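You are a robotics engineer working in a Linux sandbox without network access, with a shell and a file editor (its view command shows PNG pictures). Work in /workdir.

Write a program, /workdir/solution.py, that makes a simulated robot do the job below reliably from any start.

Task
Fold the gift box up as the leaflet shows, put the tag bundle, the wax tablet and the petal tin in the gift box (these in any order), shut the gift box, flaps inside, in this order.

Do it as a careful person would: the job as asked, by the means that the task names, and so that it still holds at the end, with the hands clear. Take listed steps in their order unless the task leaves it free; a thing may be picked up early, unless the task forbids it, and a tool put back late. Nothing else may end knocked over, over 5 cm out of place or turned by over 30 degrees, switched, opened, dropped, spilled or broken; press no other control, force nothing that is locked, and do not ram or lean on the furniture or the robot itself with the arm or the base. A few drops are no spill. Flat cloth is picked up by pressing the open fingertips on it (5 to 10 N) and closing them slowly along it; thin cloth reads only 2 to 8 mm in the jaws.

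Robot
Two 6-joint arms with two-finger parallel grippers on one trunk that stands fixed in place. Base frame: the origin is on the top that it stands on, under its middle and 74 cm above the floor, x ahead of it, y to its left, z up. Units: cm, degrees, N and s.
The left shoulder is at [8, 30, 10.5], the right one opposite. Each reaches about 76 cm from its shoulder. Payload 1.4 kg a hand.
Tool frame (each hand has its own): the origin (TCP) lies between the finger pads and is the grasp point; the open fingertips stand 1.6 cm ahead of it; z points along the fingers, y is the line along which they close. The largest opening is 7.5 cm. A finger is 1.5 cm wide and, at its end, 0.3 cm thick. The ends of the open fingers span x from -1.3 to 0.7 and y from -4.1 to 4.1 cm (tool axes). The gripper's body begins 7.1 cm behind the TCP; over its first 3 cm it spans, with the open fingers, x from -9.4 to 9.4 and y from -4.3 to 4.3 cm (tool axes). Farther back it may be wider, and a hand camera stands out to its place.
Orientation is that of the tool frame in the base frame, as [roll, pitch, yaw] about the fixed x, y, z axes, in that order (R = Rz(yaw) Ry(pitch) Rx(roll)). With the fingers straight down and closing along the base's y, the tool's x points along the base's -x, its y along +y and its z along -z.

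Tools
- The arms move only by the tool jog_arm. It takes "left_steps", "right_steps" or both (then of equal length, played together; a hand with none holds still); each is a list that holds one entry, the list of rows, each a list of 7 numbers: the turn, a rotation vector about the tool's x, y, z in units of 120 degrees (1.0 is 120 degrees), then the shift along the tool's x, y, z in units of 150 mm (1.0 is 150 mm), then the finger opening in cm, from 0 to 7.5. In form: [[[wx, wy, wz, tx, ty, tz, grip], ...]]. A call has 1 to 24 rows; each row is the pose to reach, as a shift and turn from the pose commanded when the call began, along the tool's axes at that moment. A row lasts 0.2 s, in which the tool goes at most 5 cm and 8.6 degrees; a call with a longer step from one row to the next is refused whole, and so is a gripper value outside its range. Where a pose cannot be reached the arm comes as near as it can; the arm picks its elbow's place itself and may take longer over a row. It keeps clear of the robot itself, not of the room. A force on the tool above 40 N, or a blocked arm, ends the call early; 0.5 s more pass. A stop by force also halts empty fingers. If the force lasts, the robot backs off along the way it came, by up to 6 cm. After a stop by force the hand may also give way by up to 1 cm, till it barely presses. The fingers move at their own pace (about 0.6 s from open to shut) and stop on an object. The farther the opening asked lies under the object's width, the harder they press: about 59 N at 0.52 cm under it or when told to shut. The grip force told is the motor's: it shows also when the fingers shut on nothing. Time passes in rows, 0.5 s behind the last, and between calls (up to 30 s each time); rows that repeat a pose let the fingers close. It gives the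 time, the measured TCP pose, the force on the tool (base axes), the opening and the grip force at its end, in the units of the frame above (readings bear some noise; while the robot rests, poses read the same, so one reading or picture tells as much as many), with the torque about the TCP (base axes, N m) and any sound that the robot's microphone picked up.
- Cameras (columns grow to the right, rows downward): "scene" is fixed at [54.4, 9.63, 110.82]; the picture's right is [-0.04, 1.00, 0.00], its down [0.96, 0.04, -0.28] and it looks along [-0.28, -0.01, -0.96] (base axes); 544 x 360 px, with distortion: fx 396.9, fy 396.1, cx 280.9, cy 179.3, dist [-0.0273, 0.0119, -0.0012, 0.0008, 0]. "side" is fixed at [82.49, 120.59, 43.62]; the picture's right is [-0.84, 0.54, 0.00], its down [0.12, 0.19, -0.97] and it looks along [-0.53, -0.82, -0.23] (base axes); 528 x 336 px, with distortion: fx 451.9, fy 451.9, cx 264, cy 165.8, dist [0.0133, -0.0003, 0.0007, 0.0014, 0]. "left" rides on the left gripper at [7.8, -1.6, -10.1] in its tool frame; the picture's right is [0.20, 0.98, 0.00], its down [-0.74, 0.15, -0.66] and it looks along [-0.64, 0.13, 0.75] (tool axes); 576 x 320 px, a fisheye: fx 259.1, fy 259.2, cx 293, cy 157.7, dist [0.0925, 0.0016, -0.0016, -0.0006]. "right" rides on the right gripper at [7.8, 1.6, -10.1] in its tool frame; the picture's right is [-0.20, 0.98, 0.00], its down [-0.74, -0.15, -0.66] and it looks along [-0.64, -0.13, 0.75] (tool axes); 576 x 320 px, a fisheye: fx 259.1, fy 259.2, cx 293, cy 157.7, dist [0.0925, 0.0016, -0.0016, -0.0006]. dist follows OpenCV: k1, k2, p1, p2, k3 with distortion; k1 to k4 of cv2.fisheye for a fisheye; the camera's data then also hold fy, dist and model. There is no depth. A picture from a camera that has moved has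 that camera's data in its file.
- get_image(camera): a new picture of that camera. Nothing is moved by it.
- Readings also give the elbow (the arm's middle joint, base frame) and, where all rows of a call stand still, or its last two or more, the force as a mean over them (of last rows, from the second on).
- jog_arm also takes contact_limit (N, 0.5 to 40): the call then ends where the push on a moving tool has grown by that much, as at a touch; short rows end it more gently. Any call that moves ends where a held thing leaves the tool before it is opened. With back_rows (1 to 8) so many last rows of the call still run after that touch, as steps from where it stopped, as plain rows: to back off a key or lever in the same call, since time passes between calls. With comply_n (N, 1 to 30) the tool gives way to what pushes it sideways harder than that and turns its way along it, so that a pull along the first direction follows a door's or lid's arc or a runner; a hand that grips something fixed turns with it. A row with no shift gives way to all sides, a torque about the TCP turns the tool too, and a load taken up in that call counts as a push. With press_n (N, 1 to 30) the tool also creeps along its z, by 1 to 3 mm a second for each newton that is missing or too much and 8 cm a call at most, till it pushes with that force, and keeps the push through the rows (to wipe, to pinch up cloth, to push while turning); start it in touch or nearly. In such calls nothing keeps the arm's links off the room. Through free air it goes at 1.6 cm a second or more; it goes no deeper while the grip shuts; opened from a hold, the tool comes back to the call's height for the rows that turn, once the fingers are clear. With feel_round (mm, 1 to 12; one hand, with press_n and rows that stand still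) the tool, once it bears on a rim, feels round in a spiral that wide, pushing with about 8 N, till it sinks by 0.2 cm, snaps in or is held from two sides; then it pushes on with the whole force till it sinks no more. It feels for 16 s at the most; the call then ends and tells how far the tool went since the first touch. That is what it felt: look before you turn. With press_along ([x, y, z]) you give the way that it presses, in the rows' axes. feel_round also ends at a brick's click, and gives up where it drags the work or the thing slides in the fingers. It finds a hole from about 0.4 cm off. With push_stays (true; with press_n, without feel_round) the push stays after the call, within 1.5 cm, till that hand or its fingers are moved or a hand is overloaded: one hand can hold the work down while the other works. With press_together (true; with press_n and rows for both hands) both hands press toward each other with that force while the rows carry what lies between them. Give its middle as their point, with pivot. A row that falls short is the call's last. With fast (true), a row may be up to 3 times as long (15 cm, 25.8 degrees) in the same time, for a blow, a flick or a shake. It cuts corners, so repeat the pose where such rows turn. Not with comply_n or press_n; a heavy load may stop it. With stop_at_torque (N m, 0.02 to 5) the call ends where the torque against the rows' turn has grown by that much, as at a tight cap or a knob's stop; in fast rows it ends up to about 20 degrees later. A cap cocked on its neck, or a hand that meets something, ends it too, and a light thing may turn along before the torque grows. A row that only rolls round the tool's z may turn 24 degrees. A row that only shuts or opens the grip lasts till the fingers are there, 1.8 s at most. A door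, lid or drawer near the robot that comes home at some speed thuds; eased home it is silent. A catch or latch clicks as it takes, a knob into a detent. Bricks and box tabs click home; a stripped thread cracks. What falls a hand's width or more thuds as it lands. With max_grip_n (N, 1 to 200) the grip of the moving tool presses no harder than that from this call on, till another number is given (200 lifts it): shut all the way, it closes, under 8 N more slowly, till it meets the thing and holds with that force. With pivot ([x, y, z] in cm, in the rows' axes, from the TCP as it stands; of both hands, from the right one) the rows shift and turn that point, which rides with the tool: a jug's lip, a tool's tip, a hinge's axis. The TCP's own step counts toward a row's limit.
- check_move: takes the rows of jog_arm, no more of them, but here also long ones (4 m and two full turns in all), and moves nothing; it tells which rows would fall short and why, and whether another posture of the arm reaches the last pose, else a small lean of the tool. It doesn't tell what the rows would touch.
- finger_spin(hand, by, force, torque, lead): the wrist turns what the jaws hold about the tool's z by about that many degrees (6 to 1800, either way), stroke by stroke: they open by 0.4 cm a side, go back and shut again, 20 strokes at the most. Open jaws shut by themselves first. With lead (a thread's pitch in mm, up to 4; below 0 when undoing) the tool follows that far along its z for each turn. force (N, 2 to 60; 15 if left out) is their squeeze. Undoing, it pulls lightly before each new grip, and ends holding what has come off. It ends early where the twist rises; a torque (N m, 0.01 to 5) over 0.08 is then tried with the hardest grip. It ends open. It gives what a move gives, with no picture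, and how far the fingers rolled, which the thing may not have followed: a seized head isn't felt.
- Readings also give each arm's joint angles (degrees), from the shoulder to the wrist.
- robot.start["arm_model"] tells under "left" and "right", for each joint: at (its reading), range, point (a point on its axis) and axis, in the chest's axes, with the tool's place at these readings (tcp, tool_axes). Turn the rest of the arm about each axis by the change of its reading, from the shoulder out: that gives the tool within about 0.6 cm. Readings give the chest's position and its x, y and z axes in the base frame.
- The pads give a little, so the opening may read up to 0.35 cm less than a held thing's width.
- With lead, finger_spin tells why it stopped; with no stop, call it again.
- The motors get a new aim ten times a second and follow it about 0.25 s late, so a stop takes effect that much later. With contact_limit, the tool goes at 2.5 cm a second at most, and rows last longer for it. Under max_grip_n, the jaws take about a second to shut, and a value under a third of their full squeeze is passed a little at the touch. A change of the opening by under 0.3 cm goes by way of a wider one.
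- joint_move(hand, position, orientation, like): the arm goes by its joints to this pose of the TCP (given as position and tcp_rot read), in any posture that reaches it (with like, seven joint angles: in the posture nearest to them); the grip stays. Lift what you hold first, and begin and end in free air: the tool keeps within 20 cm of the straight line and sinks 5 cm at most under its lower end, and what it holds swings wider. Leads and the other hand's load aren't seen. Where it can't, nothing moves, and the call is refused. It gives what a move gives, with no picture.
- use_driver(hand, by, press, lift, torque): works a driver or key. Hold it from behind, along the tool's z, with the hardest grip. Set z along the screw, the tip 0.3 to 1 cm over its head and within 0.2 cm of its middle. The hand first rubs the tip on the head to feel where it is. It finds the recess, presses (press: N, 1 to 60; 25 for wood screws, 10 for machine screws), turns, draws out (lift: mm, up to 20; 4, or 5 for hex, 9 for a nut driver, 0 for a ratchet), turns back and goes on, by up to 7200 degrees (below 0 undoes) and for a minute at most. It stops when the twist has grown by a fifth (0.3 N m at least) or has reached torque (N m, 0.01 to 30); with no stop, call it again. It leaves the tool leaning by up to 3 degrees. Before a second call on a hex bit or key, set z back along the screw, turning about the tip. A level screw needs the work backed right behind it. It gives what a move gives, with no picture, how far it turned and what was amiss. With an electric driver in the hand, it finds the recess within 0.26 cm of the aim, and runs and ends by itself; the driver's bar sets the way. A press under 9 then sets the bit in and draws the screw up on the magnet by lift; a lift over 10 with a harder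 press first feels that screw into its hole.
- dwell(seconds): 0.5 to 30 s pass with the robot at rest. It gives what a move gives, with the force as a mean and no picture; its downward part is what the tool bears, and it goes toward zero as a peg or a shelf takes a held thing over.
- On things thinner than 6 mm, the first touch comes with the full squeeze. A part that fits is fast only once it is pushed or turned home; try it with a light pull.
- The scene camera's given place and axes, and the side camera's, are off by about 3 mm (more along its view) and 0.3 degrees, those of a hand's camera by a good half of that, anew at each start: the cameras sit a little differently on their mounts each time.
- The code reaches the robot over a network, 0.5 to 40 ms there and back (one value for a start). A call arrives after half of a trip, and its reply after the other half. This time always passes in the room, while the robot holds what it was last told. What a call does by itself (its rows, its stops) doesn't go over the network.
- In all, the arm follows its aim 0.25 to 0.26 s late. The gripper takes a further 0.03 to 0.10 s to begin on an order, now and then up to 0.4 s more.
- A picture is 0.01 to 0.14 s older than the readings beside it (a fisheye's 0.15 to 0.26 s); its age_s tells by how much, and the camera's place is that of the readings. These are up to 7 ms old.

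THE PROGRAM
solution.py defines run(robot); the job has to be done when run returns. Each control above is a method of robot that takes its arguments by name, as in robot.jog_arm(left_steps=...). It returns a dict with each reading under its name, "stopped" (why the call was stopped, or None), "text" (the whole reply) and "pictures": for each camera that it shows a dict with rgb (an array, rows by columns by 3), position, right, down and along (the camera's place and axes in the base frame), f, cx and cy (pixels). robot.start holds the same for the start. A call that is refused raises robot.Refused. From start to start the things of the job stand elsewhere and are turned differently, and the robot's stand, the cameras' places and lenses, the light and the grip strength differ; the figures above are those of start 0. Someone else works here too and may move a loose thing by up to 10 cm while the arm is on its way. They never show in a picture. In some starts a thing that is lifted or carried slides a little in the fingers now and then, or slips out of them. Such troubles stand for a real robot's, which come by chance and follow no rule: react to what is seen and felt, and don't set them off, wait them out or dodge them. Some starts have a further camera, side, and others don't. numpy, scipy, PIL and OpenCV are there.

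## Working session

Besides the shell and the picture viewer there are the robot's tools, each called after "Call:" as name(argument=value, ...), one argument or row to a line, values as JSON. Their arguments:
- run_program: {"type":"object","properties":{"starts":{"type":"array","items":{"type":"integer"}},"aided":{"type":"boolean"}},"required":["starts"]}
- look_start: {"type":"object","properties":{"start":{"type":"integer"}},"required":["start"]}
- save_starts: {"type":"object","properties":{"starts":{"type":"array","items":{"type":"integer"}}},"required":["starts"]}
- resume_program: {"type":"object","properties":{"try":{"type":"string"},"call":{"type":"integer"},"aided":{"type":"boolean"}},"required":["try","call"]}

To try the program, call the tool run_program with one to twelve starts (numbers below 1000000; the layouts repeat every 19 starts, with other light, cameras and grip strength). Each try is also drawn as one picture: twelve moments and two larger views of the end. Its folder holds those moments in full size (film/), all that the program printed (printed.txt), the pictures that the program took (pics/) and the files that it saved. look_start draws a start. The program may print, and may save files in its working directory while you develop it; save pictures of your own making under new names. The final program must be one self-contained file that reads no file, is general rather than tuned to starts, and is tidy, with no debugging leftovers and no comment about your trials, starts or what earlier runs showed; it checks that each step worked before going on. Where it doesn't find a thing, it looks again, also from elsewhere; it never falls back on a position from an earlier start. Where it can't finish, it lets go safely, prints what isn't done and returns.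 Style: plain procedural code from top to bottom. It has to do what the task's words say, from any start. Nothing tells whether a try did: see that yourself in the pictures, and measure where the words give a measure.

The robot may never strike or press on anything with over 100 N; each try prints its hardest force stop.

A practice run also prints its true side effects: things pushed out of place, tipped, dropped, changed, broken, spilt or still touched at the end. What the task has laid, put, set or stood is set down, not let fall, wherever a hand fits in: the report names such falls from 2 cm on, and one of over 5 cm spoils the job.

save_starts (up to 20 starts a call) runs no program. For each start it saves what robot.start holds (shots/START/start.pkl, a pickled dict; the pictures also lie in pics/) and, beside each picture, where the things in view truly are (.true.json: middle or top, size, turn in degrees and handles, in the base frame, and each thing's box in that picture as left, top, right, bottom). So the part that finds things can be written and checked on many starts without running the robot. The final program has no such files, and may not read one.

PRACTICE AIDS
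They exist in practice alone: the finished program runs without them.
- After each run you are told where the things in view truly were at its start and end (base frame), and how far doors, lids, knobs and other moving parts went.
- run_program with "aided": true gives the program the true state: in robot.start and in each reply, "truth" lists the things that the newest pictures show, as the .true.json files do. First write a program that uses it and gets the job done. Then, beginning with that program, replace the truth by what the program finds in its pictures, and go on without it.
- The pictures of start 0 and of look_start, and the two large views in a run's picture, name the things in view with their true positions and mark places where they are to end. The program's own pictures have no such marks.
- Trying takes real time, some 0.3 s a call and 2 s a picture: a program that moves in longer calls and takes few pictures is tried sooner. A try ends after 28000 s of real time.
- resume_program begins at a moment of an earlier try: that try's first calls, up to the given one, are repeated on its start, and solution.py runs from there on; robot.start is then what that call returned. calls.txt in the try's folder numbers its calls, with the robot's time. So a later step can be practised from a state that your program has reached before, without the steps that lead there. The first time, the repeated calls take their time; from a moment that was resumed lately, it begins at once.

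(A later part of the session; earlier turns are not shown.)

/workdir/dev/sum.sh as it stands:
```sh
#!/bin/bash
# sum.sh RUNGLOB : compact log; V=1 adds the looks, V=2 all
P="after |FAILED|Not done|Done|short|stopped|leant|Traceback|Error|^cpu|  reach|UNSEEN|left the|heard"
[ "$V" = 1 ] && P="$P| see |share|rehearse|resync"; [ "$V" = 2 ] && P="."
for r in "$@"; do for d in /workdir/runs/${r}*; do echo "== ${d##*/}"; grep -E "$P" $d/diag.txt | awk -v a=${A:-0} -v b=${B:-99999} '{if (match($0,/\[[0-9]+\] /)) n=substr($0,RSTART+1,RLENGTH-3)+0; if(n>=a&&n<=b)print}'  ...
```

```bash
cd /workdir; cat src/d_plan.py; cat src/a_geom.py
```

```text
# ---------------------------------------------------------------- keeping clear

EASY, IMPOSSIBLE = 2.2, 10.0  # costs of plans

# Balls (x, y, z, radius) that fill a finger (y from its pad outward) and the rest of a hand, in the tool's frame.
FINGER = np.array([[-0.1, 0.2, 1.1, 0.5], [-0.6, 0.3, -0.2, 0.8], [-0.5, 0.5, -1.8, 1.0], [-2.2, 0.5, -1.9, 1.0],
                   [-0.8, 1.0, -4.2, 1.4], [-3.6, 0.9, -3.8, 1.3], [-6.0, 0.7, -5.1, 1.3], [-8.5, 0.5, -5.9, 1.2],
                   [-1.0, 0.6, -6.3, 1.6]])
PALM = np.array([[-0.6, -3, -8, 1.5], [-0.6, 3, -8, 1.5], [-0.6, 0, -8, 1.5], [-8, -3, -8, 1.5], [-8, 3, -8, 1.5],
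                 [-8, 0, -8.3, 1.8], [-4.4, -3, -8, 1.5], [-4.4, 3, -8, 1.5], [-4.4, 0, -10.5, 3], [-4.4, 0, -13.5, 3],
                 [-4.4, 0, -16.7, 3.6], [1, 0, -11.3, 0.9], [3.2, 0, -11.3, 1.1], [5.5, 0, -11.3, 1.3]])
MAST = np.array([[0, 0, 1.5, 4.7], [0, 0, 6, 3.2]] + [[-0.243 * z, 0, 8 + z, 1.5] for z in range(2, 50, 3)])
# Balls that fill the shoulder, upper arm, forearm and wrist in the square posture, from the arm's foot.
LINKS = [np.array([[x, 0, z, radius] for x, z, radius in balls]) for balls in (
    [(2, 10, 4.2)], [(2, z, 3.5) for z in (16, 21, 26, 31)],
    [(2, 37, 4.5), (3, 42.5, 5.4), (7, 43, 4), (11, 43, 3.5), (15, 43, 3.5), (19, 43, 3.5), (23, 43, 4), (26.5, 43, 4.3)],
    [(30.5, 38, 3.6), (30.5, 35.5, 3.3), (33.8, 35.5, 3.7)])]


def carried(T, balls):
    centres = apply(T, balls[..., :3])
    return np.concatenate([centres, np.broadcast_to(balls[..., 3:], centres.shape[:-1] + (1,))], -1)


def hand_balls(hand, grip):
    """The fingers' balls, from the tips back and in pairs, then the rest of the hand's."""
    fingers = np.stack([FINGER, FINGER * [1, -1, 1, 1]], 1).reshape(-1, 4)
    shut = np.vstack([fingers, PALM, [8.3, -1.6 * SIDE[hand], -10.8, 1.7]])
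    outward = np.zeros_like(shut)
    outward[:len(fingers), 1] = np.sign(fingers[:, 1]) / 2
    return shut + np.multiply.outer(grip, outward)


def arm_balls(hand, q, grip, truly=True):
    """Balls that fill the hand and then the arm, where they truly are or where the motors think they are."""
    links, foot = link_motions(hand, q + truly * unseen(hand, q)), np.r_[ARM[hand]["points"][0, :2], 0, 0]
    balls = np.concatenate([carried(links[-1] @ ARM[hand]["tool"], hand_balls(hand, grip))]
                           + [carried(T, own + foot) for T, own in zip(links, LINKS)], -2)
    return balls + truly * np.r_[ARM[hand]["shift"], 0]


HAND = 2 * len(FINGER) + len(PALM) + 1


def gap(a, b):
    """The least distance between two sets of balls."""
    a, b = np.reshape(a, (-1, 4)), np.reshape(b, (-1, 4))
    return (cdist(a[:, :3], b[:, :3]) - a[:, 3:] - b[:, 3]).min(initial=99.0)


def plates():
    """Balls that fill the arms' feet and the plates that they stand on."""
    return [[*(ARM[hand]["points"][0][:2] + [0, y]), *((-4, 5.5) if y else (3, 4.8))] for hand in HANDS for y in (-7.5, -4, 0, 4, 7.5)]


def self_gap(hand, q, grip):
    """The least gap between an arm and the rest of the robot; the balls of its camera and links are taken as snug."""
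    balls = arm_balls(hand, np.atleast_2d(q), grip, False)
    balls[:, HAND - 5:, 3] -= 0.5
    balls[:, HAND + 10:, 3] -= 1
    own = np.linalg.norm(balls[:, :HAND, None, :3] - balls[:, None, HAND:HAND + 10, :3], axis=3)
    return min(gap(balls, MAST), gap(balls[:, :HAND], plates()), (own - balls[:, :HAND, None, 3] - balls[:, None, HAND:HAND + 10, 3]).min())


def box_points(box, folds):
    """Points all over the card, panel by panel."""
    poses = panel_poses(folds)
    return {name: apply(box @ poses[name], GRIDS[name]) for name in PANELS}


def box_shape(changes=None, touched=(), box=None):
    """The box, with some folds changed, as an obstacle: all of it for a hand, less the touched panels for its fingers."""
    points = box_points(WORLD["box"] if box is None else box, {**WORLD["folds"], **(changes or {})})
    untouched = [points[name] for name in points if name not in touched]
    return cKDTree(np.vstack(list(points.values()))), np.vstack(untouched + [-99 * UP])


def swept(folds, touched=()):
    """The shape that the box sweeps on its way through folds."""
    shapes = [box_shape(each, touched) for each in folds]
    return cKDTree(np.unique(np.vstack([tree.data for tree, _ in shapes]), axis=0)), np.unique(np.vstack([rest for _, rest in shapes]), axis=0)


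def finger_gap(T, grip, points):
    x, y, z = apply(inverse(T), points).T
    y = np.abs(y) - grip / 2
    thickness = np.minimum(0.76 - 0.29 * z, 2.2)
    slope = 0.75 * (z - np.interp(x, [-9.4, -6, -4, -2, -0.7, 0.7], [-5, -3.9, -2.4, 0, 1.6, 3.4]))
    return np.max([-y, y - thickness, x - 0.6, -9.4 - x, z - 1.6, -7.1 - z, slope], axis=0).min()


def filling(name):
    """Balls that fill a thing, in its own frame."""
    length, width, height = THINGS[name]
    spots = [(x, y) for x in np.linspace(-1, 1, 5) * (length / 2 - 0.9) for y in np.linspace(-1, 1, 3) * (width / 2 - 0.9)]
    return np.array([[x, y, height - 0.9, 1.0] for x, y in spots if length > width or np.hypot(x, y) < width / 2 - 0.6])


def thing_balls(but=()):
    return np.vstack([plates()] + [carried(T, filling(name)) for name, T in WORLD["things"].items() if name not in but])


def box_gap(shape, balls):
    return min(9, (shape[0].query(balls[:, :3], distance_upper_bound=9)[0] - balls[:, 3]).min())


def margins(hand, path, qs):
    """How much room a path leaves to each kind of obstacle, in units of what is just comfortable; the quick checks come first."""
    grip, thing = np.array([point["grip"] for point in path]), path[0].get("thing")
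    yield "joints", min(room(hand, qs).min() - 2, 100 - np.abs(np.diff(qs, axis=0)).max(initial=0)) / 8
    balls = arm_balls(hand, qs, grip)
    ahead, aside, height = np.moveaxis(apply(inverse(WORLD["table"]), balls[..., :3]), -1, 0)
    yield "table", (np.maximum(ahead, height) - balls[..., 3])[:, 4:HAND].min() / 0.7
    behind, right, left = WORLD["bounds"]
    yield "walls", (np.min([ahead + height / 2 - behind, aside - right, left - aside], axis=0) - balls[..., 3]).min()
    told = qs + lag_for(hand, qs, [point["push"] for point in path])
    yield "lag", room(hand, told).min() / 2
    yield "itself", (self_gap(hand, told, np.maximum(grip, np.r_[0, grip[:-1]])) - 1.4) / 1.5
    yield "things", gap(balls[:, :HAND], thing_balls([thing])) / 0.8
    shaped = [(point, own[len(FINGER) * 2:]) for point, own in zip(path, balls) if "shape" in point]
    yield "palm", min([box_gap(point["shape"], own) for point, own in shaped] + [9])
    yield "fingers", min([finger_gap(point["pose"], point["grip"], point["shape"][1]) for point, _ in shaped] + [9]) / 0.4
    loads = [(point["shape"], carried(point["load"], filling(thing))) for point in path if "load" in point]
    yield "load", min([min(box_gap(shape, load), gap(load, [*MAST, *thing_balls([thing])]) / 4) for shape, load in loads] + [9]) / 0.3


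def strain(margin):
    return np.exp(-max(margin, -3)) + (np.exp(-10 * margin) if margin > 0 else IMPOSSIBLE + 2)


def path_joints(hand, path):
    return joints_for(hand, np.array([point["pose"] for point in path]))


def is_near(T, point):
    D = T - point["pose"]
    return np.linalg.norm(D[:3, 3]) < 2.5 and np.linalg.norm(D[:3, :3]) < 0.25


def shortlist(hand, options, count):
    """The best few of the possible (cost, path) options, with what they cost once their lack of room is counted.
    One that begins where the hand is counts as cheaper, and one like a try that has failed as dearer."""
    best, marks = [], [(-1, aimed(hand))] + [(0.5, WORLD["box"] @ T) for T in ARM[hand]["failed"]]
    options = [(cost + sum(more for more, T in marks if len(path) > 1 and is_near(T, path[0])), path) for cost, path in options]
    for cost, path in sorted(options, key=lambda option: option[0]):
        limit = best[-1][0] if len(best) == count else IMPOSSIBLE
        if cost > limit:
            break
        for _, margin in margins(hand, path, path_joints(hand, path)):
            cost += strain(margin)
            if cost > limit:
                break
        else:
            best = sorted(best + [(cost, path)], key=lambda option: option[0])[:count]
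    return best


def both_ways(hand, path):
    """An arm's balls at each stop of a path: where they truly are, and where the motors are told to be."""
    qs, grip = path_joints(hand, path), np.array([point["grip"] for point in path])
    return np.array([arm_balls(hand, qs, grip), arm_balls(hand, qs + lag_for(hand, qs, [point["push"] for point in path]), grip, False)])


def arms_gap(first, second):
    """The least gap between two arms; paths of the same length are run side by side."""
    if first.shape == second.shape:
        return min(gap(a, b) for a, b in zip(np.concatenate(first), np.concatenate(second)))
    return min(gap(a, b) for a, b in zip(first, second))


def choose(options):
    """The pair of paths, one of each hand's options, that leaves most room, and its cost."""
    lists, best = [], (np.inf, None)
    for hand, count in zip(options, (24, 150)):
        lists.append([(cost, path, both_ways(hand, path)) for cost, path in shortlist(hand, options[hand], count)])
        if not lists[-1]:
            return best
    for first, second in sorted(itertools.product(*lists), key=lambda pair: pair[0][0] + pair[1][0]):
        if first[0] + second[0] > best[0] - 0.1:
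            break
        cost = first[0] + second[0] + strain((arms_gap(first[2], second[2]) - 1) / 2)
        if cost < best[0]:
            best = (cost, dict(zip(options, (first[1], second[1]))))
    return best


def cheapest(plans):
    """The first easy one of the (cost, plan) pairs, or else the best."""
    best = (np.inf, None)
    for count, plan in enumerate(plans):
        best = min(best, plan, key=lambda option: option[0])
        if best[0] < min(EASY + 0.15 * count, IMPOSSIBLE):
            break
    return best


def reach(hand, goal, limit=IMPOSSIBLE):
    """Swing a hand through free air to a stop, by the shortest way found that keeps clear, if that costs less than the limit."""
    first, last, grip = ARM[hand]["aim"], joints_for(hand, goal["pose"]), max(goal["grip"], ARM[hand]["grip"])
    if np.abs(first - last).max() < 0.5 and goal["grip"] == ARM[hand]["grip"]:
        return True
    other, shape, chance = both_ways(OTHER[hand], [here(OTHER[hand])]), box_shape(), np.random.default_rng(0)

    def leeway(qs):
        path = [stop(T, grip, shape=shape) for T in true_pose(hand, qs)]
        for name, margin in margins(hand, path, qs):
            yield margin / {"joints": 1, "walls": 1, "fingers": 4}.get(name, 2)
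        yield (arms_gap(both_ways(hand, path), other) - 1) / 2

    def cost_of(way, most):
        way = [first, *way]
        qs = np.vstack([np.linspace(a, b, 2 + int(np.abs((b - a) * [1, 1, 1, 0.7, 0.6, 0.4]).max() / 4)) for a, b in zip(way, way[1:])])
        cost = len(qs) / 80
        for margin, allowance in zip(leeway(qs), allowances):
            cost += strain(margin + allowance)
            if cost > most:
                break
        return cost

    allowances = [max(0, 0.1 - min(ends)) for ends in zip(leeway(first[None]), leeway(last[None]))]
    raised = [[joints_for(hand, shifted(height * UP) @ true_pose(hand, q)) for q in (first, last)] for height in (5, 10, 16)]
    ways = [[last]] + [way + [last] for a, b in raised for way in ([a], [b], [a, b], [a, ARM[hand]["home"], b])]
    for a, b, c in chance.normal([0, -5, -15, 0, 0, 0], [20, 12, 15, 20, 15, 25], (150, 3, 6)):
        ways += [[(first + last) / 2 + a, last], [first + 0.7 * b, (first + 3 * last) / 4 + 0.7 * c, last]]
    best = (np.inf, None)
    for count, way in enumerate(ways):
        best = min(best, (cost_of(way, best[0]), way), key=lambda option: option[0])
        if best[0] < min(1.5 + count / 16, IMPOSSIBLE):
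            break
    if best[0] > 4: print("   reach", hand, "%.1f" % best[0])  # DEV
    if best[0] > limit or not swing(hand, best[1], goal["grip"]):
        return False
    miss = between(chain(hand, last)[0], read_pose(hand))
    if np.linalg.norm(miss[:3]) > 0.8 or np.linalg.norm(miss[3:]) > 2:
        print("   resync", hand, miss)  # DEV
        ARM[hand]["told"] = ARM[hand]["told"] @ nudge(miss)
        return follow({hand: [goal]}, rest=1)
    return True
import functools
import itertools
import re

import cv2
import numpy as np
from scipy.spatial import cKDTree
from scipy.spatial.distance import cdist
from scipy.spatial.transform import Rotation

HANDS = ("left", "right")
SIDE = {"left": 1, "right": -1}
OTHER = {"left": "right", "right": "left"}
NEAR = {1: "left", -1: "right"}
UP = np.array([0.0, 0.0, 1.0])

WORLD = {}  # the robot, its last readings, the box's pose and folds, the things on the table
ARM = {}    # for each hand: its geometry, its calibration and what it was last told


class Unfinished(Exception):
    """What keeps the job from being done."""


# ---------------------------------------------------------------- geometry

def unit(v):
    v = np.asarray(v, float)
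    return v / np.linalg.norm(v)


def pose(R, p):
    T = np.zeros(np.broadcast_shapes(np.shape(R)[:-2], np.shape(p)[:-1]) + (4, 4))
    T[..., :3, :3], T[..., :3, 3], T[..., 3, 3] = R, p, 1
    return T


def shifted(p):
    return pose(np.eye(3), p)


def turn(axis, degrees):
    x, y, z = unit(axis)
    K = np.array([[0, -z, y], [z, 0, -x], [-y, x, 0]])
    angle = np.radians(degrees)[..., None, None]
    return np.eye(3) + np.sin(angle) * K + (1 - np.cos(angle)) * (K @ K)


def about(point, axis, degrees):
    R = turn(axis, degrees)
    return pose(R, point - R @ np.asarray(point, float))


def nudge(x):
    """A motion given as three shifts in cm and a rotation vector in degrees."""
    return pose(cv2.Rodrigues(np.radians(x[3:6]))[0], x[:3])


def on_table(x, y, yaw):
    return pose(turn(UP, yaw), [x, y, 0])


def yaw_of(T):
    return np.degrees(np.arctan2(T[1, 0], T[0, 0]))


def inverse(T):
    return np.linalg.inv(T)


def apply(T, points):
    """Points carried by a pose, or by each of a row of poses."""
    points = np.asarray(points, float)
    if points.ndim == 1:
        return T[..., :3, :3] @ points + T[..., :3, 3]
    return points @ np.swapaxes(T[..., :3, :3], -1, -2) + T[..., None, :3, 3]


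def between(A, B):
    D = inverse(A) @ B
    return np.concatenate([D[..., :3, 3], Rotation.from_matrix(D[..., :3, :3]).as_rotvec(degrees=True)], -1)


def heading(azimuth, dip=0.0):
    a, d = np.radians([azimuth, dip])
    return np.array([np.cos(a) * np.cos(d), np.sin(a) * np.cos(d), -np.sin(d)])


def facing(z, x):
    """The orientation whose z is z and whose x is as near x as can be."""
    z = unit(z)
    x = unit(x - z * (z @ x))
    return np.column_stack([x, np.cross(z, x), z])


def placed(R, at, point):
    """The pose of orientation R that has its own `point` at `at`."""
    return pose(R, np.asarray(at, float) - R @ np.asarray(point, float))
```

```bash
cd /workdir; cat src/b_arm.py; cat src/e_track.py
```

```text
# ---------------------------------------------------------------- the arms

JOINTS = [0, 1, 3, 4, 5, 6]
STIFFNESS = np.radians([80, 80, 80, 10, 10, 10])         # N m per degree of lag
FRICTION = np.array([0.42, 0.9, 0.9, 0.75, 0.62, 0.58])  # degrees that a joint trails its aim
PLAY = 0.18                                              # degrees that a link trails its motor
DRAG = np.array([0, 0, 0, 0.7, 0, 0])                    # rows that it trails the others
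SAG = np.array([0, 0.08, 0.28, 0.15, 0.15, 0])           # degrees per N m, unseen by the motors
SQUARE = np.array([0.0, 0, 90, 90, 90, 0])               # the posture with every axis along one of the base's
LINK_MIDDLES = (np.eye(6) + np.eye(6, k=1))[:5] / 2
BORNE = np.triu(np.ones((6, 6))) * [0, 1.5, 1.0, 0.45, 0.4, 0.7]  # kg of each link that each joint bears
WIDE = 7.5
TIP = np.array([-0.1, 0.0, 1.6])


def set_up_arm(hand, start):
    model = start["arm_model"][hand]
    chest = pose(np.array(start["chest axes"]).T, start["chest position"])
    tool = pose(Rotation.from_matrix(np.array(model["tool_axes"]).T).as_matrix(), model["tcp"])
    ARM[hand] = arm = {
        "points": apply(chest, model["point"])[JOINTS],
        "axes": np.array([unit(chest[:3, :3] @ model["axis"][j]) for j in JOINTS]),
        "zero": np.array(model["at"])[JOINTS],
        "home": np.array(model["at"])[JOINTS],
        "range": np.maximum(np.array(model["range"])[JOINTS], [[-360], [-70], [-360], [-360], [-360], [-360]]),
        "tool": chest @ tool,
        "push": np.zeros(3),
        "lead": np.zeros(6),
        "slack": np.zeros(6),
        "grip": WIDE,
        "failed": [],
        "told": read_pose(hand),
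    }
    tool, points, axes = chain(hand, SQUARE)
    points[:, 1] = points[0, 1]
    arm.update(zero=SQUARE, tool=tool, points=points, axes=np.round(axes))
    arm["mount"] = inverse(read_pose(hand)) @ given_camera(start["pictures"][hand])
    arm["home load"] = weight_load(hand, arm["home"])
    arm["aim"] = read_joints(hand)
    set_errors(hand, np.zeros(15))


def link_motions(hand, q):
    """How each link of the ideal arm has moved from the square posture."""
    arm = ARM[hand]
    return list(itertools.accumulate(map(about, arm["points"], arm["axes"], np.moveaxis(q - arm["zero"], -1, 0)), np.matmul))


def chain(hand, q):
    """Tool pose, joint points and joint axes of the ideal arm."""
    arm, links = ARM[hand], link_motions(hand, q)
    return (links[-1] @ arm["tool"], np.stack([apply(T, point) for T, point in zip(links, arm["points"])], -2),
            np.stack([T[..., :3, :3] @ axis for T, axis in zip(links, arm["axes"])], -2))


def solve_chain(hand, T):
    """Joint angles of the ideal arm for the tool pose T. Out of reach, they lie beyond the joints' stops."""
    arm = ARM[hand]
    base, shoulder, elbow, bend, swivel, roll = arm["points"]
    wrist = np.r_[roll[:2], swivel[2]]
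    upper, fore, short = (complex(v[2], v[0]) for v in (elbow - shoulder, bend - elbow, wrist - bend))
    D = T @ inverse(arm["tool"])
    x, y, z = np.moveaxis(apply(D, wrist) - base, -1, 0)
    swung = np.degrees(np.arctan2(y, x))
    M = turn(UP, -swung) @ D[..., :3, :3]
    pitch = np.arctan2(M[..., 0, 2], M[..., 2, 2])
    span = z + 1j * np.hypot(x, y) - complex(*(shoulder - base)[[2, 0]]) - short * np.exp(1j * pitch)
    cosine = (np.abs(span) ** 2 - abs(upper) ** 2 - abs(fore) ** 2) / (2 * abs(upper * fore))
    third = np.where(cosine < 0.98, np.arccos(np.clip(cosine, -1, 1)), -2) - np.angle(fore / upper)
    second = np.angle(span / (upper + fore * np.exp(1j * third)))
    angles = np.stack([np.radians(swung), second, third, pitch - second - third,
                       -np.arcsin(np.clip(M[..., 1, 2], -1, 1)), np.arctan2(M[..., 1, 0], M[..., 1, 1])], -1)
    return SQUARE + np.degrees(angles) * np.sign(arm["axes"].sum(1))


def weight_load(hand, q):
    """Torque of the arm's own weight on each joint, N m."""
    T, points, axes = chain(hand, q)
    centres = np.concatenate([LINK_MIDDLES @ points, apply(T, [[-4, 0, -9]])], -2)
    moments = BORNE @ centres - BORNE.sum(1)[:, None] * points
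    return 0.0981 * (moments[..., 0] * axes[..., 1] - moments[..., 1] * axes[..., 0])


def set_errors(hand, errors):
    """errors: six joint offsets, the tool's shift in the home posture, and the camera's slip on its mount."""
    arm = ARM[hand]
    arm["errors"] = errors
    arm["shift"] = chain(hand, arm["home"])[0][:3, 3] - chain(hand, arm["home"] + errors[:6])[0][:3, 3] + errors[6:9]


def unseen(hand, q):
    arm = ARM[hand]
    return arm["errors"][:6] + arm["slack"] + SAG * (weight_load(hand, q) - arm["home load"])


def true_pose(hand, q):
    """Where the tool truly is when the motors read q."""
    return shifted(ARM[hand]["shift"]) @ chain(hand, q + unseen(hand, q))[0]


def joints_for(hand, T):
    """What the motors must read for the tool to be truly at T."""
    q = solve_chain(hand, shifted(-ARM[hand]["shift"]) @ T)
    return q - unseen(hand, q)


def room(hand, q):
    """Degrees from q to the nearest stop of a joint."""
    return np.minimum(q - ARM[hand]["range"][:, 0], ARM[hand]["range"][:, 1] - q).min(-1)


def read_pose(hand):
    readings = WORLD["readings"]
    R = Rotation.from_euler("xyz", readings[hand + "_tcp_rot"], degrees=True).as_matrix()
    return pose(R, readings[hand + "_position"])


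def read_joints(hand):
    return solve_chain(hand, read_pose(hand))


def where(hand):
    return true_pose(hand, read_joints(hand))


def aimed(hand):
    return true_pose(hand, ARM[hand]["aim"])


def note(reply):
    WORLD["readings"].update(reply)
    WORLD["clicks"] += str(reply.get("heard")).count("click")
    return reply


def fill_in(paths, step, spin, least=1):
    """Poses along straight lines through the given ones, `step` cm and `spin` degrees apart at most, and how far along each is."""
    paths = np.array(paths)
    gaps = np.array([between(path[:-1], path[1:]) for path in paths])
    sizes = np.maximum(np.linalg.norm(gaps[..., :3], axis=2) / step, np.linalg.norm(gaps[..., 3:], axis=2) / spin)
    counts = np.ceil(np.maximum(sizes.max(0), least) - 0.01).astype(int)
    parts = [(k, (i + 1) / count) for k, count in enumerate(counts) for i in range(count)]
    return [np.array([path[k] @ nudge(own[k] * t) for k, t in parts]) for path, own in zip(paths, gaps)], np.sum(parts, 1)


def levers(hand, q):
    """How far the fingertips go for a radian of each joint."""
    T, points, axes = chain(hand, q)
    return np.cross(axes, apply(T, TIP)[..., None, :] - points)


def lag_for(hand, qs, pushes):
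    """How far the soft joints must be told beyond their places for the fingertips to push like that."""
    return (levers(hand, qs) * np.asarray(pushes)[:, None]).sum(2) / 100 / STIFFNESS


def send(poses, grips, **options):
    """Tell both arms their poses and openings, row by row.
    Card that springs from the jaws stops a call, and so may a joint that sticks; the rest is then sent again."""
    reasons = "left the tool|was blocked;"
    while len(grips[0]):
        poses, along = fill_in([[ARM[hand]["told"], *own] for hand, own in zip(HANDS, poses)], 4.5, 7.5)
        grips, steps, done = np.clip(grips, 0, WIDE)[:, np.ceil(along - 1.001).astype(int)], {}, 24
        for hand, own, grip in zip(HANDS, poses, grips):
            moves = between(ARM[hand]["told"], own[:done])
            steps[hand + "_steps"] = [np.c_[moves[:, 3:] / 120, moves[:, :3] / 15, grip[:done]].tolist()]
            ARM[hand]["told"] = own[:done][-1]
        reply = note(WORLD["robot"].jog_arm(**steps, **options))
        if reply["stopped"]:
            for hand in HANDS:
                ARM[hand]["told"] = read_pose(hand)
            passing = re.search(r"in row (\d+).*(%s)" % reasons, reply["text"])
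            if not passing:
                for hand in HANDS:
                    ARM[hand].update(aim=read_joints(hand), lead=np.zeros(6), push=np.zeros(3))
                return False
            done, reasons = int(passing[1]) - 1, "left the tool"
        poses, grips = [own[done:] for own in poses], grips[:, done:]
    return all(float(miss) < 1.5 for miss in re.findall(r"short by ([\d.]+) cm", reply["text"]))


def play(rows, **options):
    """Run rows of joint angles, openings and pushes. Each joint is led by its friction and by the lag that gives the push."""
    count = len(next(iter(rows.values()))[0])
    poses, grips = ({hand: [ARM[hand][key]] * count for hand in HANDS} for key in ("told", "grip"))
    for hand, (qs, grips[hand], pushes) in rows.items():
        leads = [ARM[hand]["lead"]]
        for change in np.diff(qs, axis=0, prepend=[read_joints(hand)]):
            leads.append(np.clip(leads[-1] + 6 * change, -FRICTION, FRICTION))
        poses[hand] = chain(hand, qs + leads[1:] + lag_for(hand, qs, pushes) + DRAG * np.diff(qs, axis=0, append=qs[-1:]))[0]
        ARM[hand].update(aim=qs[-1], lead=leads[-1], push=pushes[-1], grip=grips[hand][-1])
    return send(list(poses.values()), list(grips.values()), **options)


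def stop(T, grip, push=(0, 0, 0), step=2.0, **more):
    """A point of a hand's path: its pose, its opening, the force it exerts, and the cm a row on the way there."""
    return {"pose": T, "grip": grip, "push": np.array(push, float), "step": step, **more}


def here(hand):
    return stop(aimed(hand), ARM[hand]["grip"], ARM[hand]["push"])


def follow(paths, rest=0, **options):
    """Move hands together in straight lines through the stops of their paths."""
    poses, grips, pushes, steps = (np.array([[point[key] for point in [here(hand)] + path] for hand, path in paths.items()])
                                   for key in ("pose", "grip", "push", "step"))
    ramps = np.maximum(1, np.linalg.norm(np.diff(pushes, axis=1), axis=2).max(0) / 5)
    poses, along = fill_in(poses, steps[:, 1:], 5, ramps)
    keep, marks, rows = np.minimum(np.arange(len(along) + rest), len(along) - 1), np.arange(grips.shape[1]), {}
    for k, hand in enumerate(paths):
        qs = joints_for(hand, poses[k][keep])
        if room(hand, qs).min() < 0:
            return False
        rows[hand] = (qs, np.interp(along[keep], marks, grips[k]),
                      np.array([np.interp(along[keep], marks, part) for part in pushes[k].T]).T)
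    return play(rows, **options)


def missing_push(hand):
    """The force that would bring the fingertips from where they are to where they should be."""
    arms = levers(hand, ARM[hand]["aim"])
    softness = arms.T @ (arms / STIFFNESS[:, None]) * np.radians(0.01) + 0.08 * np.eye(3)
    return np.linalg.solve(softness, apply(aimed(hand), TIP) - apply(where(hand), TIP))


def holds(hand, width):
    return width[0] < WORLD["readings"][hand + "_width"] < width[1]


def work(paths, **options):
    """Run paths side by side. A stop of the first may ask to `rest` some rows, `wait` some seconds, `insist` with up to so many N,
    be made only `unless` so many clicks were heard, or check the `width` that the jaws hold. False if cut short or that check fails."""
    worker, first = next(iter(paths)), 0
    extra = {hand: np.zeros(3) for hand in paths}
    for last, point in enumerate(paths[worker], 1):
        if WORLD["clicks"] >= point.get("unless", np.inf):
            first = last
        if first == last or last < len(paths[worker]) and not {"rest", "insist"} & set(point):
            continue
        most = point.get("insist", 0)
        extra = {hand: more * most / max(most, np.linalg.norm(more), 1) for hand, more in extra.items()}
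        parts = {hand: [dict(each, push=each["push"] + extra[hand]) for each in paths[hand][first:last]] for hand in paths}
        done = follow(parts, point.get("rest", 0), **options)
        tell("  %d" % last, *paths)  # DEV
        if not done or not holds(worker, point.get("width", (-9, 99))):
            return False
        if "wait" in point:
            note(WORLD["robot"].dwell(seconds=point["wait"]))
        extra = {hand: (more + missing_push(hand)) * (most > 0) for hand, more in extra.items()}
        first = last
    return True


def swing(hand, way, grip, rest=1):
    """Move a hand by its joints through the postures of `way`."""
    way = np.array([ARM[hand]["aim"], *way])
    fine = np.vstack([np.linspace(a, b, 9) for a, b in zip(way, way[1:])])
    poses = chain(hand, fine)[0]
    gaps = between(poses[:-1], poses[1:])
    rows = np.r_[0, np.cumsum(np.maximum(np.linalg.norm(gaps[:, :3], axis=1) / 3, np.linalg.norm(gaps[:, 3:], axis=1) / 5.5))]
    count = int(rows[-1]) + 1
    times = np.r_[0.4, np.arange(1, count), count - 0.4, [count] * (rest + 1)] * rows[-1] / count
    qs = np.array([np.interp(times, rows, joint) for joint in fine.T]).T
    return play({hand: (qs, np.full(len(qs), float(grip)), np.zeros((len(qs), 3)))})


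# ---------------------------------------------------------------- keeping track of the box

FOLDS = list(PANELS)[1:]


def fit_box(pictures, prior, spread, reaches):
    """Fit the box's pose and folds to the pictures."""
    def adopt(x):
        WORLD.update(box=on_table(*x[:3]), folds=dict(zip(FOLDS, x[3:].tolist())))

    fit_outline(pictures, adopt, box_values(), prior, spread, 0.5, reaches)


def box_values():
    return np.r_[WORLD["box"][:2, 3], yaw_of(WORLD["box"]), [WORLD["folds"][name] for name in FOLDS]]


def scan_folds(pictures, loose, guesses):
    """Find the angles of the loose folds that the pictures bear out best: from the guesses and the best of a coarse grid,
    each fold is tried at all its angles, alone and with the one before it making up for it."""
    def merit(angles):
        WORLD["folds"] = {**WORLD["folds"], **dict(zip(loose, angles))}
        seen = [(agreement(picture)[0] @ [1, -0.4], overlap(picture)) for picture in pictures]
        return np.vdot(seen, [(1, 0.02) if picture["camera"] in HANDS else (2, 0.15) for picture in pictures]) - np.abs(angles - guesses[0]).sum() / 8

    moves = dict(zip(loose, np.eye(len(loose))))
    moves = [moves[name] - moves[PANELS[name][0]] for name in loose if PANELS[name][0] in loose] + list(moves.values())
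    grid = [np.r_[pair, guesses[1][2:]] for pair in itertools.product(range(0, 101, 6), repeat=2) if 1 < len(loose) < 4]
    ends = []
    for best in guesses[:len(loose)] + sorted(grid, key=merit)[-2:]:
        for move in moves[::-1]:
            tries = [best + change * move for change in range(-120, 121, 3)]
            best = max([best] + [angles for angles in tries if np.abs((angles - 52) * move).max() < 60], key=merit)
        ends.append(best)
    merit(max(ends, key=merit))


def outline_share(pictures):
    """The share of the box's outline that is seen where it should be."""
    seen, expected = sum(agreement(picture)[1] * (1 if picture["camera"] in HANDS else 3) for picture in pictures)
    return seen / max(expected, 150)


def track_box(pictures, loose, before):
    """Find the box near where it is expected, with its loose folds at any angle. Gives the share of its outline that is seen."""
    prior, guesses = box_values(), [np.array([folds[name] for name in loose], float) for folds in (WORLD["folds"], before)]
    spread = np.r_[0.5, 0.5, 2, [30 if name in loose else 0.7 + 1.8 * (WORLD["folds"][name] > 8) for name in FOLDS]]
    for picture in pictures:
        place_camera(picture)
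    fit_box(pictures, prior, spread, (24, 16, 10, 6))
    if loose:
        scan_folds(pictures, loose, guesses)
    fit_box(pictures, prior, spread, (10, 7, 5, 3, 3))
    return outline_share(pictures)


# ---------------------------------------------------------------- finding the things

def oval(x, y, a, b):
    return [x, y] + turn(UP, np.arange(0, 360, 15))[:, :2, 0] * [a, b]


# What the things look like from above: patches of colour, the whole top first.
LOOKS = {"tag bundle": [((215, 200, 172), mirrored([(4, 2.4), (-4, 2.4)])), ((130, 52, 70), mirrored([(-1.85, 2.4), (-2.8, 2.4)])),
                        ((100, 55, 125), oval(1.85, 0.05, 1.15, 1.1)), ((190, 140, 55), oval(1.85, 0.05, 0.45, 0.45)),
                        ((70, 80, 40), oval(0.3, 0.55, 0.5, 0.25))],
         "wax tablet": [((220, 172, 68), mirrored([(3.1, 1.9), (-3.1, 1.9)])), ((65, 80, 30), mirrored([(2.4, 0), (-1.6, 0.8), (-2.6, 0.5)]))],
         "petal tin": [((215, 212, 205), oval(0, 0, 2.3, 2.3)), ((240, 230, 210), oval(0, 0, 1.9, 1.9)), ((200, 60, 80), oval(0.7, 0, 0.85, 0.85)),
                       ((175, 160, 145), oval(-0.75, 0, 0.2, 1.4))]}
TABLE_COLOUR, CARD_COLOUR = (185, 170, 142), (45, 85, 55)


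def tints(rgb):
    """Two tints and the fine detail of an image, none of which changes much with the light."""
    red, green, blue = np.moveaxis(np.log(cv2.GaussianBlur(rgb, (0, 0), 1.3) + 8), 2, 0)
    fine, coarse = (cv2.GaussianBlur(np.log(rgb.sum(2) + 24), (0, 0), size) for size in (0.8, 2.5))
    return np.dstack([red - green, blue - green, 0.1 * np.tanh((fine - coarse) / 0.08)])


def likeness(name, ground, yaw):
    """A thing from above at four pixels a cm, and a mask of it with a little of the ground."""
    image, mask = np.full((176, 176, 3), ground, np.float32), np.zeros((176, 176), np.float32)
    for colour, outline in LOOKS[name]:
        corners = [np.int32(np.round(16 * np.array(outline) @ turn(UP, -yaw)[:2, :2] + 87.5))]
        cv2.fillPoly(image, corners, colour)
        cv2.polylines(cv2.fillPoly(mask, corners, 1), corners, True, 1, 20)
    image, mask = (cv2.resize(each, (44, 44), interpolation=cv2.INTER_AREA) for each in (image, mask))
    return tints(image), np.uint8(mask > 0.5)


def match_thing(picture, name, middle, radius):
    """The best match for a thing's top near a place, on the table and not on another thing: its score, up to 1, and the thing's pose."""
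    frame, grid = shifted([*middle, THINGS[name][2]]), np.arange(-radius - 5.375, radius + 5.4, 0.25)
    above = tints(from_above(picture, picture["smooth"], frame, grid, grid))
    above += np.random.default_rng(0).normal(0, 0.02, above.shape)
    places = middle + np.stack(np.meshgrid(grid[:-43], grid[:-43]), -1) + 5.375
    allowed = np.abs((places - WORLD["table"][:2, 3]) @ WORLD["table"][:2, 0] + 21) < 25
    for other in set(WORLD["things"]) - {name}:
        allowed &= np.linalg.norm(places - WORLD["things"][other][:2, 3], axis=2) > 3.5

    def match(ground, yaw):
        image, mask = likeness(name, ground, yaw)
        scores = np.where(allowed, cv2.matchTemplate(above, image, cv2.TM_CCOEFF_NORMED, mask=mask), 0)
        return scores.max(), ground, yaw, *places.reshape(-1, 2)[scores.argmax()]

    _, ground, yaw, *_ = max(match(ground, yaw) for ground in (TABLE_COLOUR, CARD_COLOUR) for yaw in range(0, 360, 15))
    score, _, yaw, x, y = max(match(ground, yaw + change) for change in range(-10, 11, 2))
    return score, on_table(x, y, yaw)


def find_thing(pictures, name, radius):
    """Note where a thing is, if one of the pictures shows it within so many cm of where it should be."""
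    middle, best = WORLD["things"].get(name, shifted([15, 0, 0]))[:2, 3], (0.6, None)
    for picture in pictures:
        if best[0] < 0.75:
            best = max(best, match_thing(picture, name, middle, radius), key=lambda match: match[0])
    if best[1] is not None:
        WORLD["things"] = {**WORLD["things"], name: best[1]}
    return best[1] is not None


# ---------------------------------------------------------------- taking stock

# The folds that a locked front wall holds fast.
LOCKED = {"top": 78, "inner": 101, ("side", 1): 89, ("side", -1): 89, ("front ear", 1): 90, ("front ear", -1): 90}


def is_tray():
    """Only a locked front wall stays upright."""
    return WORLD["folds"]["front"] > 78


def is_inside(name):
    x, y, _ = apply(inverse(WORLD["box"]), WORLD["things"][name][:3, 3])
    return abs(x) < FRONT and abs(y) < FLANK


def move_box(box):
    """Note that the box, and what is in it, now stands there."""
    change = box @ inverse(WORLD["box"])
    WORLD["things"] = {name: change @ T if is_inside(name) else T for name, T in WORLD["things"].items()}
    WORLD["box"] = box


def find_box(pictures, loose, before):
    """Find the box as it is expected; failing that, elsewhere, then folded as before, then folded anyhow."""
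    box, folds, bent = WORLD["box"], WORLD["folds"], [name for name in loose if name in FOLDS]
    best = (0.66, box, folds)
    for turns, start, names, enough in (((-40, -20, 0, 20, 40) * ("box" in loose), folds, bent, 0.85), (range(-80, 81, 20), folds, bent, 0.8),
                                        (range(-80, 81, 20), before, bent, 0.7), (range(-80, 81, 20), before, FOLDS, 0.7)):
        WORLD.update(box=box, folds=start)
        if turns:
            search_box(pictures, turns)
        share = track_box(pictures, names, before)
        if share < 0.85: print("   share", "%.2f" % share)  # DEV
        if share > best[0] + 0.04:
            best = (share, WORLD["box"], WORLD["folds"])
        if best[0] > enough:
            break
    if best[1] is not WORLD["box"]:
        WORLD.update(box=best[1], folds=best[2])
        track_box(pictures, [], before)
    WORLD.update(box=box, folds=best[2])
    move_box(best[1])
    if is_tray():
        WORLD["folds"] = {**WORLD["folds"], **LOCKED}
    return best[0] > 0.7


def observe(pictures, loose, before):
    """Update the box and the things from pictures, the scene's last. `loose` names what may have changed. False if any of it isn't made out."""
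    expected = dict(WORLD)  # DEV
    seen = find_box(pictures, loose, before)
    found = [name for name in THINGS if (name in loose or not is_inside(name)) and find_thing(pictures[(name in loose) - 1:], name, 13)]
    seen = all([name in found or find_thing(pictures[::-1], name, 65) for name in loose if name in THINGS]) and seen
    checked(pictures, loose, expected, before, seen)  # DEV
    return seen
```

```bash
cd /workdir; W=170 dev/sum.sh 050_start20 050_start31 050_start37 050_start22 050_start0
```

```text
== 050_start20
[50] move petal tin aside: box(.0 .2 .4)
[65] move: box(.1 .2 -.2)
[79] move: box(.1 .2 .0)
[93] move: box(.1 .2 .1)
Not done: could not raise a side.
cpu 151 calls 93 time 266
== 050_start31
[54] move: box(.0 .2 .2)
 [61] left hand short: row 5 (row 5: arm would meet robot's body; short by 1.6 cm and .0 degrees)
 FAILED
 [62] left hand short: row 1 (row 1: arm would meet robot's body; short by 1.7 cm and 3.0 degrees)
 [64] left hand short: row 1 (row 1: arm would meet robot's body; short by 1.5 cm and 2.0 degrees)
[74] raise a side: box(.1 .2 .1)
[94] raise a side: box(.1 .2 .3) FE+=-12 BE+=-12 
[108] move: box(.2 .2 .3) FE+=-12 BE+=-12 
[122] move: box(.3 .2 .2) FE+=-12 BE+=-12 
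[136] move: box(.4 .2 .4) FE+=-12 BE+=-12 
Not done: could not raise a side.
cpu 221 calls 136 time 412
== 050_start37
[55] move petal tin aside: box(-.2 .2 -.1)
[72] move: box(-.1 .2 .1)
[93] raise a side: box(-.2 .2 .1) FE+=-9 BE+=-9 
[108] move: box(-.2 .2 .3) FE+=-9 BE+=-9 
[122] move: box(-.1 .2 .2) FE+=-9 BE+=-9 
[136] move: box(-.1 .2 .4) FE+=-9 BE+=-9 
Not done: could not raise a side.
cpu 262 calls 136 time 369
== 050_start22
[53] move: box(-.1 .2 .1)
[67] move: box(-.1 .2 .4)
[81] move: box(-.1 .2 .2)
[101] raise a side: box(-.1 .2 .4) FE+=-8 BE+=-8 BE-=1 
[121] raise a side: box(-.2 .2 .4) FE+=-8 FE-=-11 BE+=-8 BE-=-11 
[141] turn an ear in: box(-.1 .2 .4) FE-=-11 BE+=-8 BE-=-11 BW=-1
[162] turn an ear in: box(-.2 .3 .4) FE-=-11 BE-=-11 
 FAILED
[183] turn an ear in: box(-.0 .3 .3) FE-=-11 BE-=-11 S-=70
[197] move: box(-.1 .3 .3) FE-=-11 BE-=-11 S-=70
[220] move: box(-.1 .3 .5) FE-=-11 BE-=-11 S-=70
Not done: could not turn an ear in.
cpu 259 calls 220 time 681
== 050_start0
[61] move: box(-.1 -.2 -.2)
[81] raise a side: box(-.2 -.2 -.1) S+=40
[101] raise a side: box(-.1 -.2 -.1) FE+=-2 BE+=-2 
[125] move: box(-.2 -.1 -.0) FE+=-2 BE+=-2 
[147] raise a side: box(-.2 -.2 .1) FE+=-2 FE-=-5 BE+=-2 BE-=-5 
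[168] turn an ear in: FE-=-5 BE+=-2 BE-=-5 
[191] turn an ear in: box(-.1 -.1 -.0) FE-=-5 BE-=-5 
[211] turn an ear in: box(-.1 -.1 .2) BE-=-5 
[234] turn an ear in: box(-.1 -.2 -.0) 
[255] raise front wall: FW=52 WT=1 IW=1
[279] crease front wall's top: box(-.1 -.1 .0) S-=79 FW=54 WT=40 IW=1
[294] move: box(-.1 -.2 -.1) S-=79 FW=53 WT=40 IW=1
 [306] stopped in row 2 (right hand): held thing left tool; commanded pose is now measured one
 [308] stopped in row 2 (right hand): held thing left tool; commanded pose is now measured one
 [310] stopped in row 1 (right hand): held thing left tool; commanded pose is now measured one
 [325] heard: click, click
[334] lock inner wall: box(-.1 -.1 .2)
[347] raise back wall: box(-.0 -.1 .2)
 FAILED
[366] turn a wing in: box(-.0 -.2 .0)
 [369] left hand short: row 2 (row 2: joint 6 at its end (1 is at shoulder); short by .6 cm and 6.0 degrees)
 FAILED
[387] turn a wing in: box(-.1 -.3 -.2)
 FAILED
[408] turn a wing in: box(-.0 -.3 -.3)
 FAILED
[429] turn a wing in: box(-.1 -.3 -.2)
Not done: could not turn a wing in.
cpu 200 calls 429 time 1133
```

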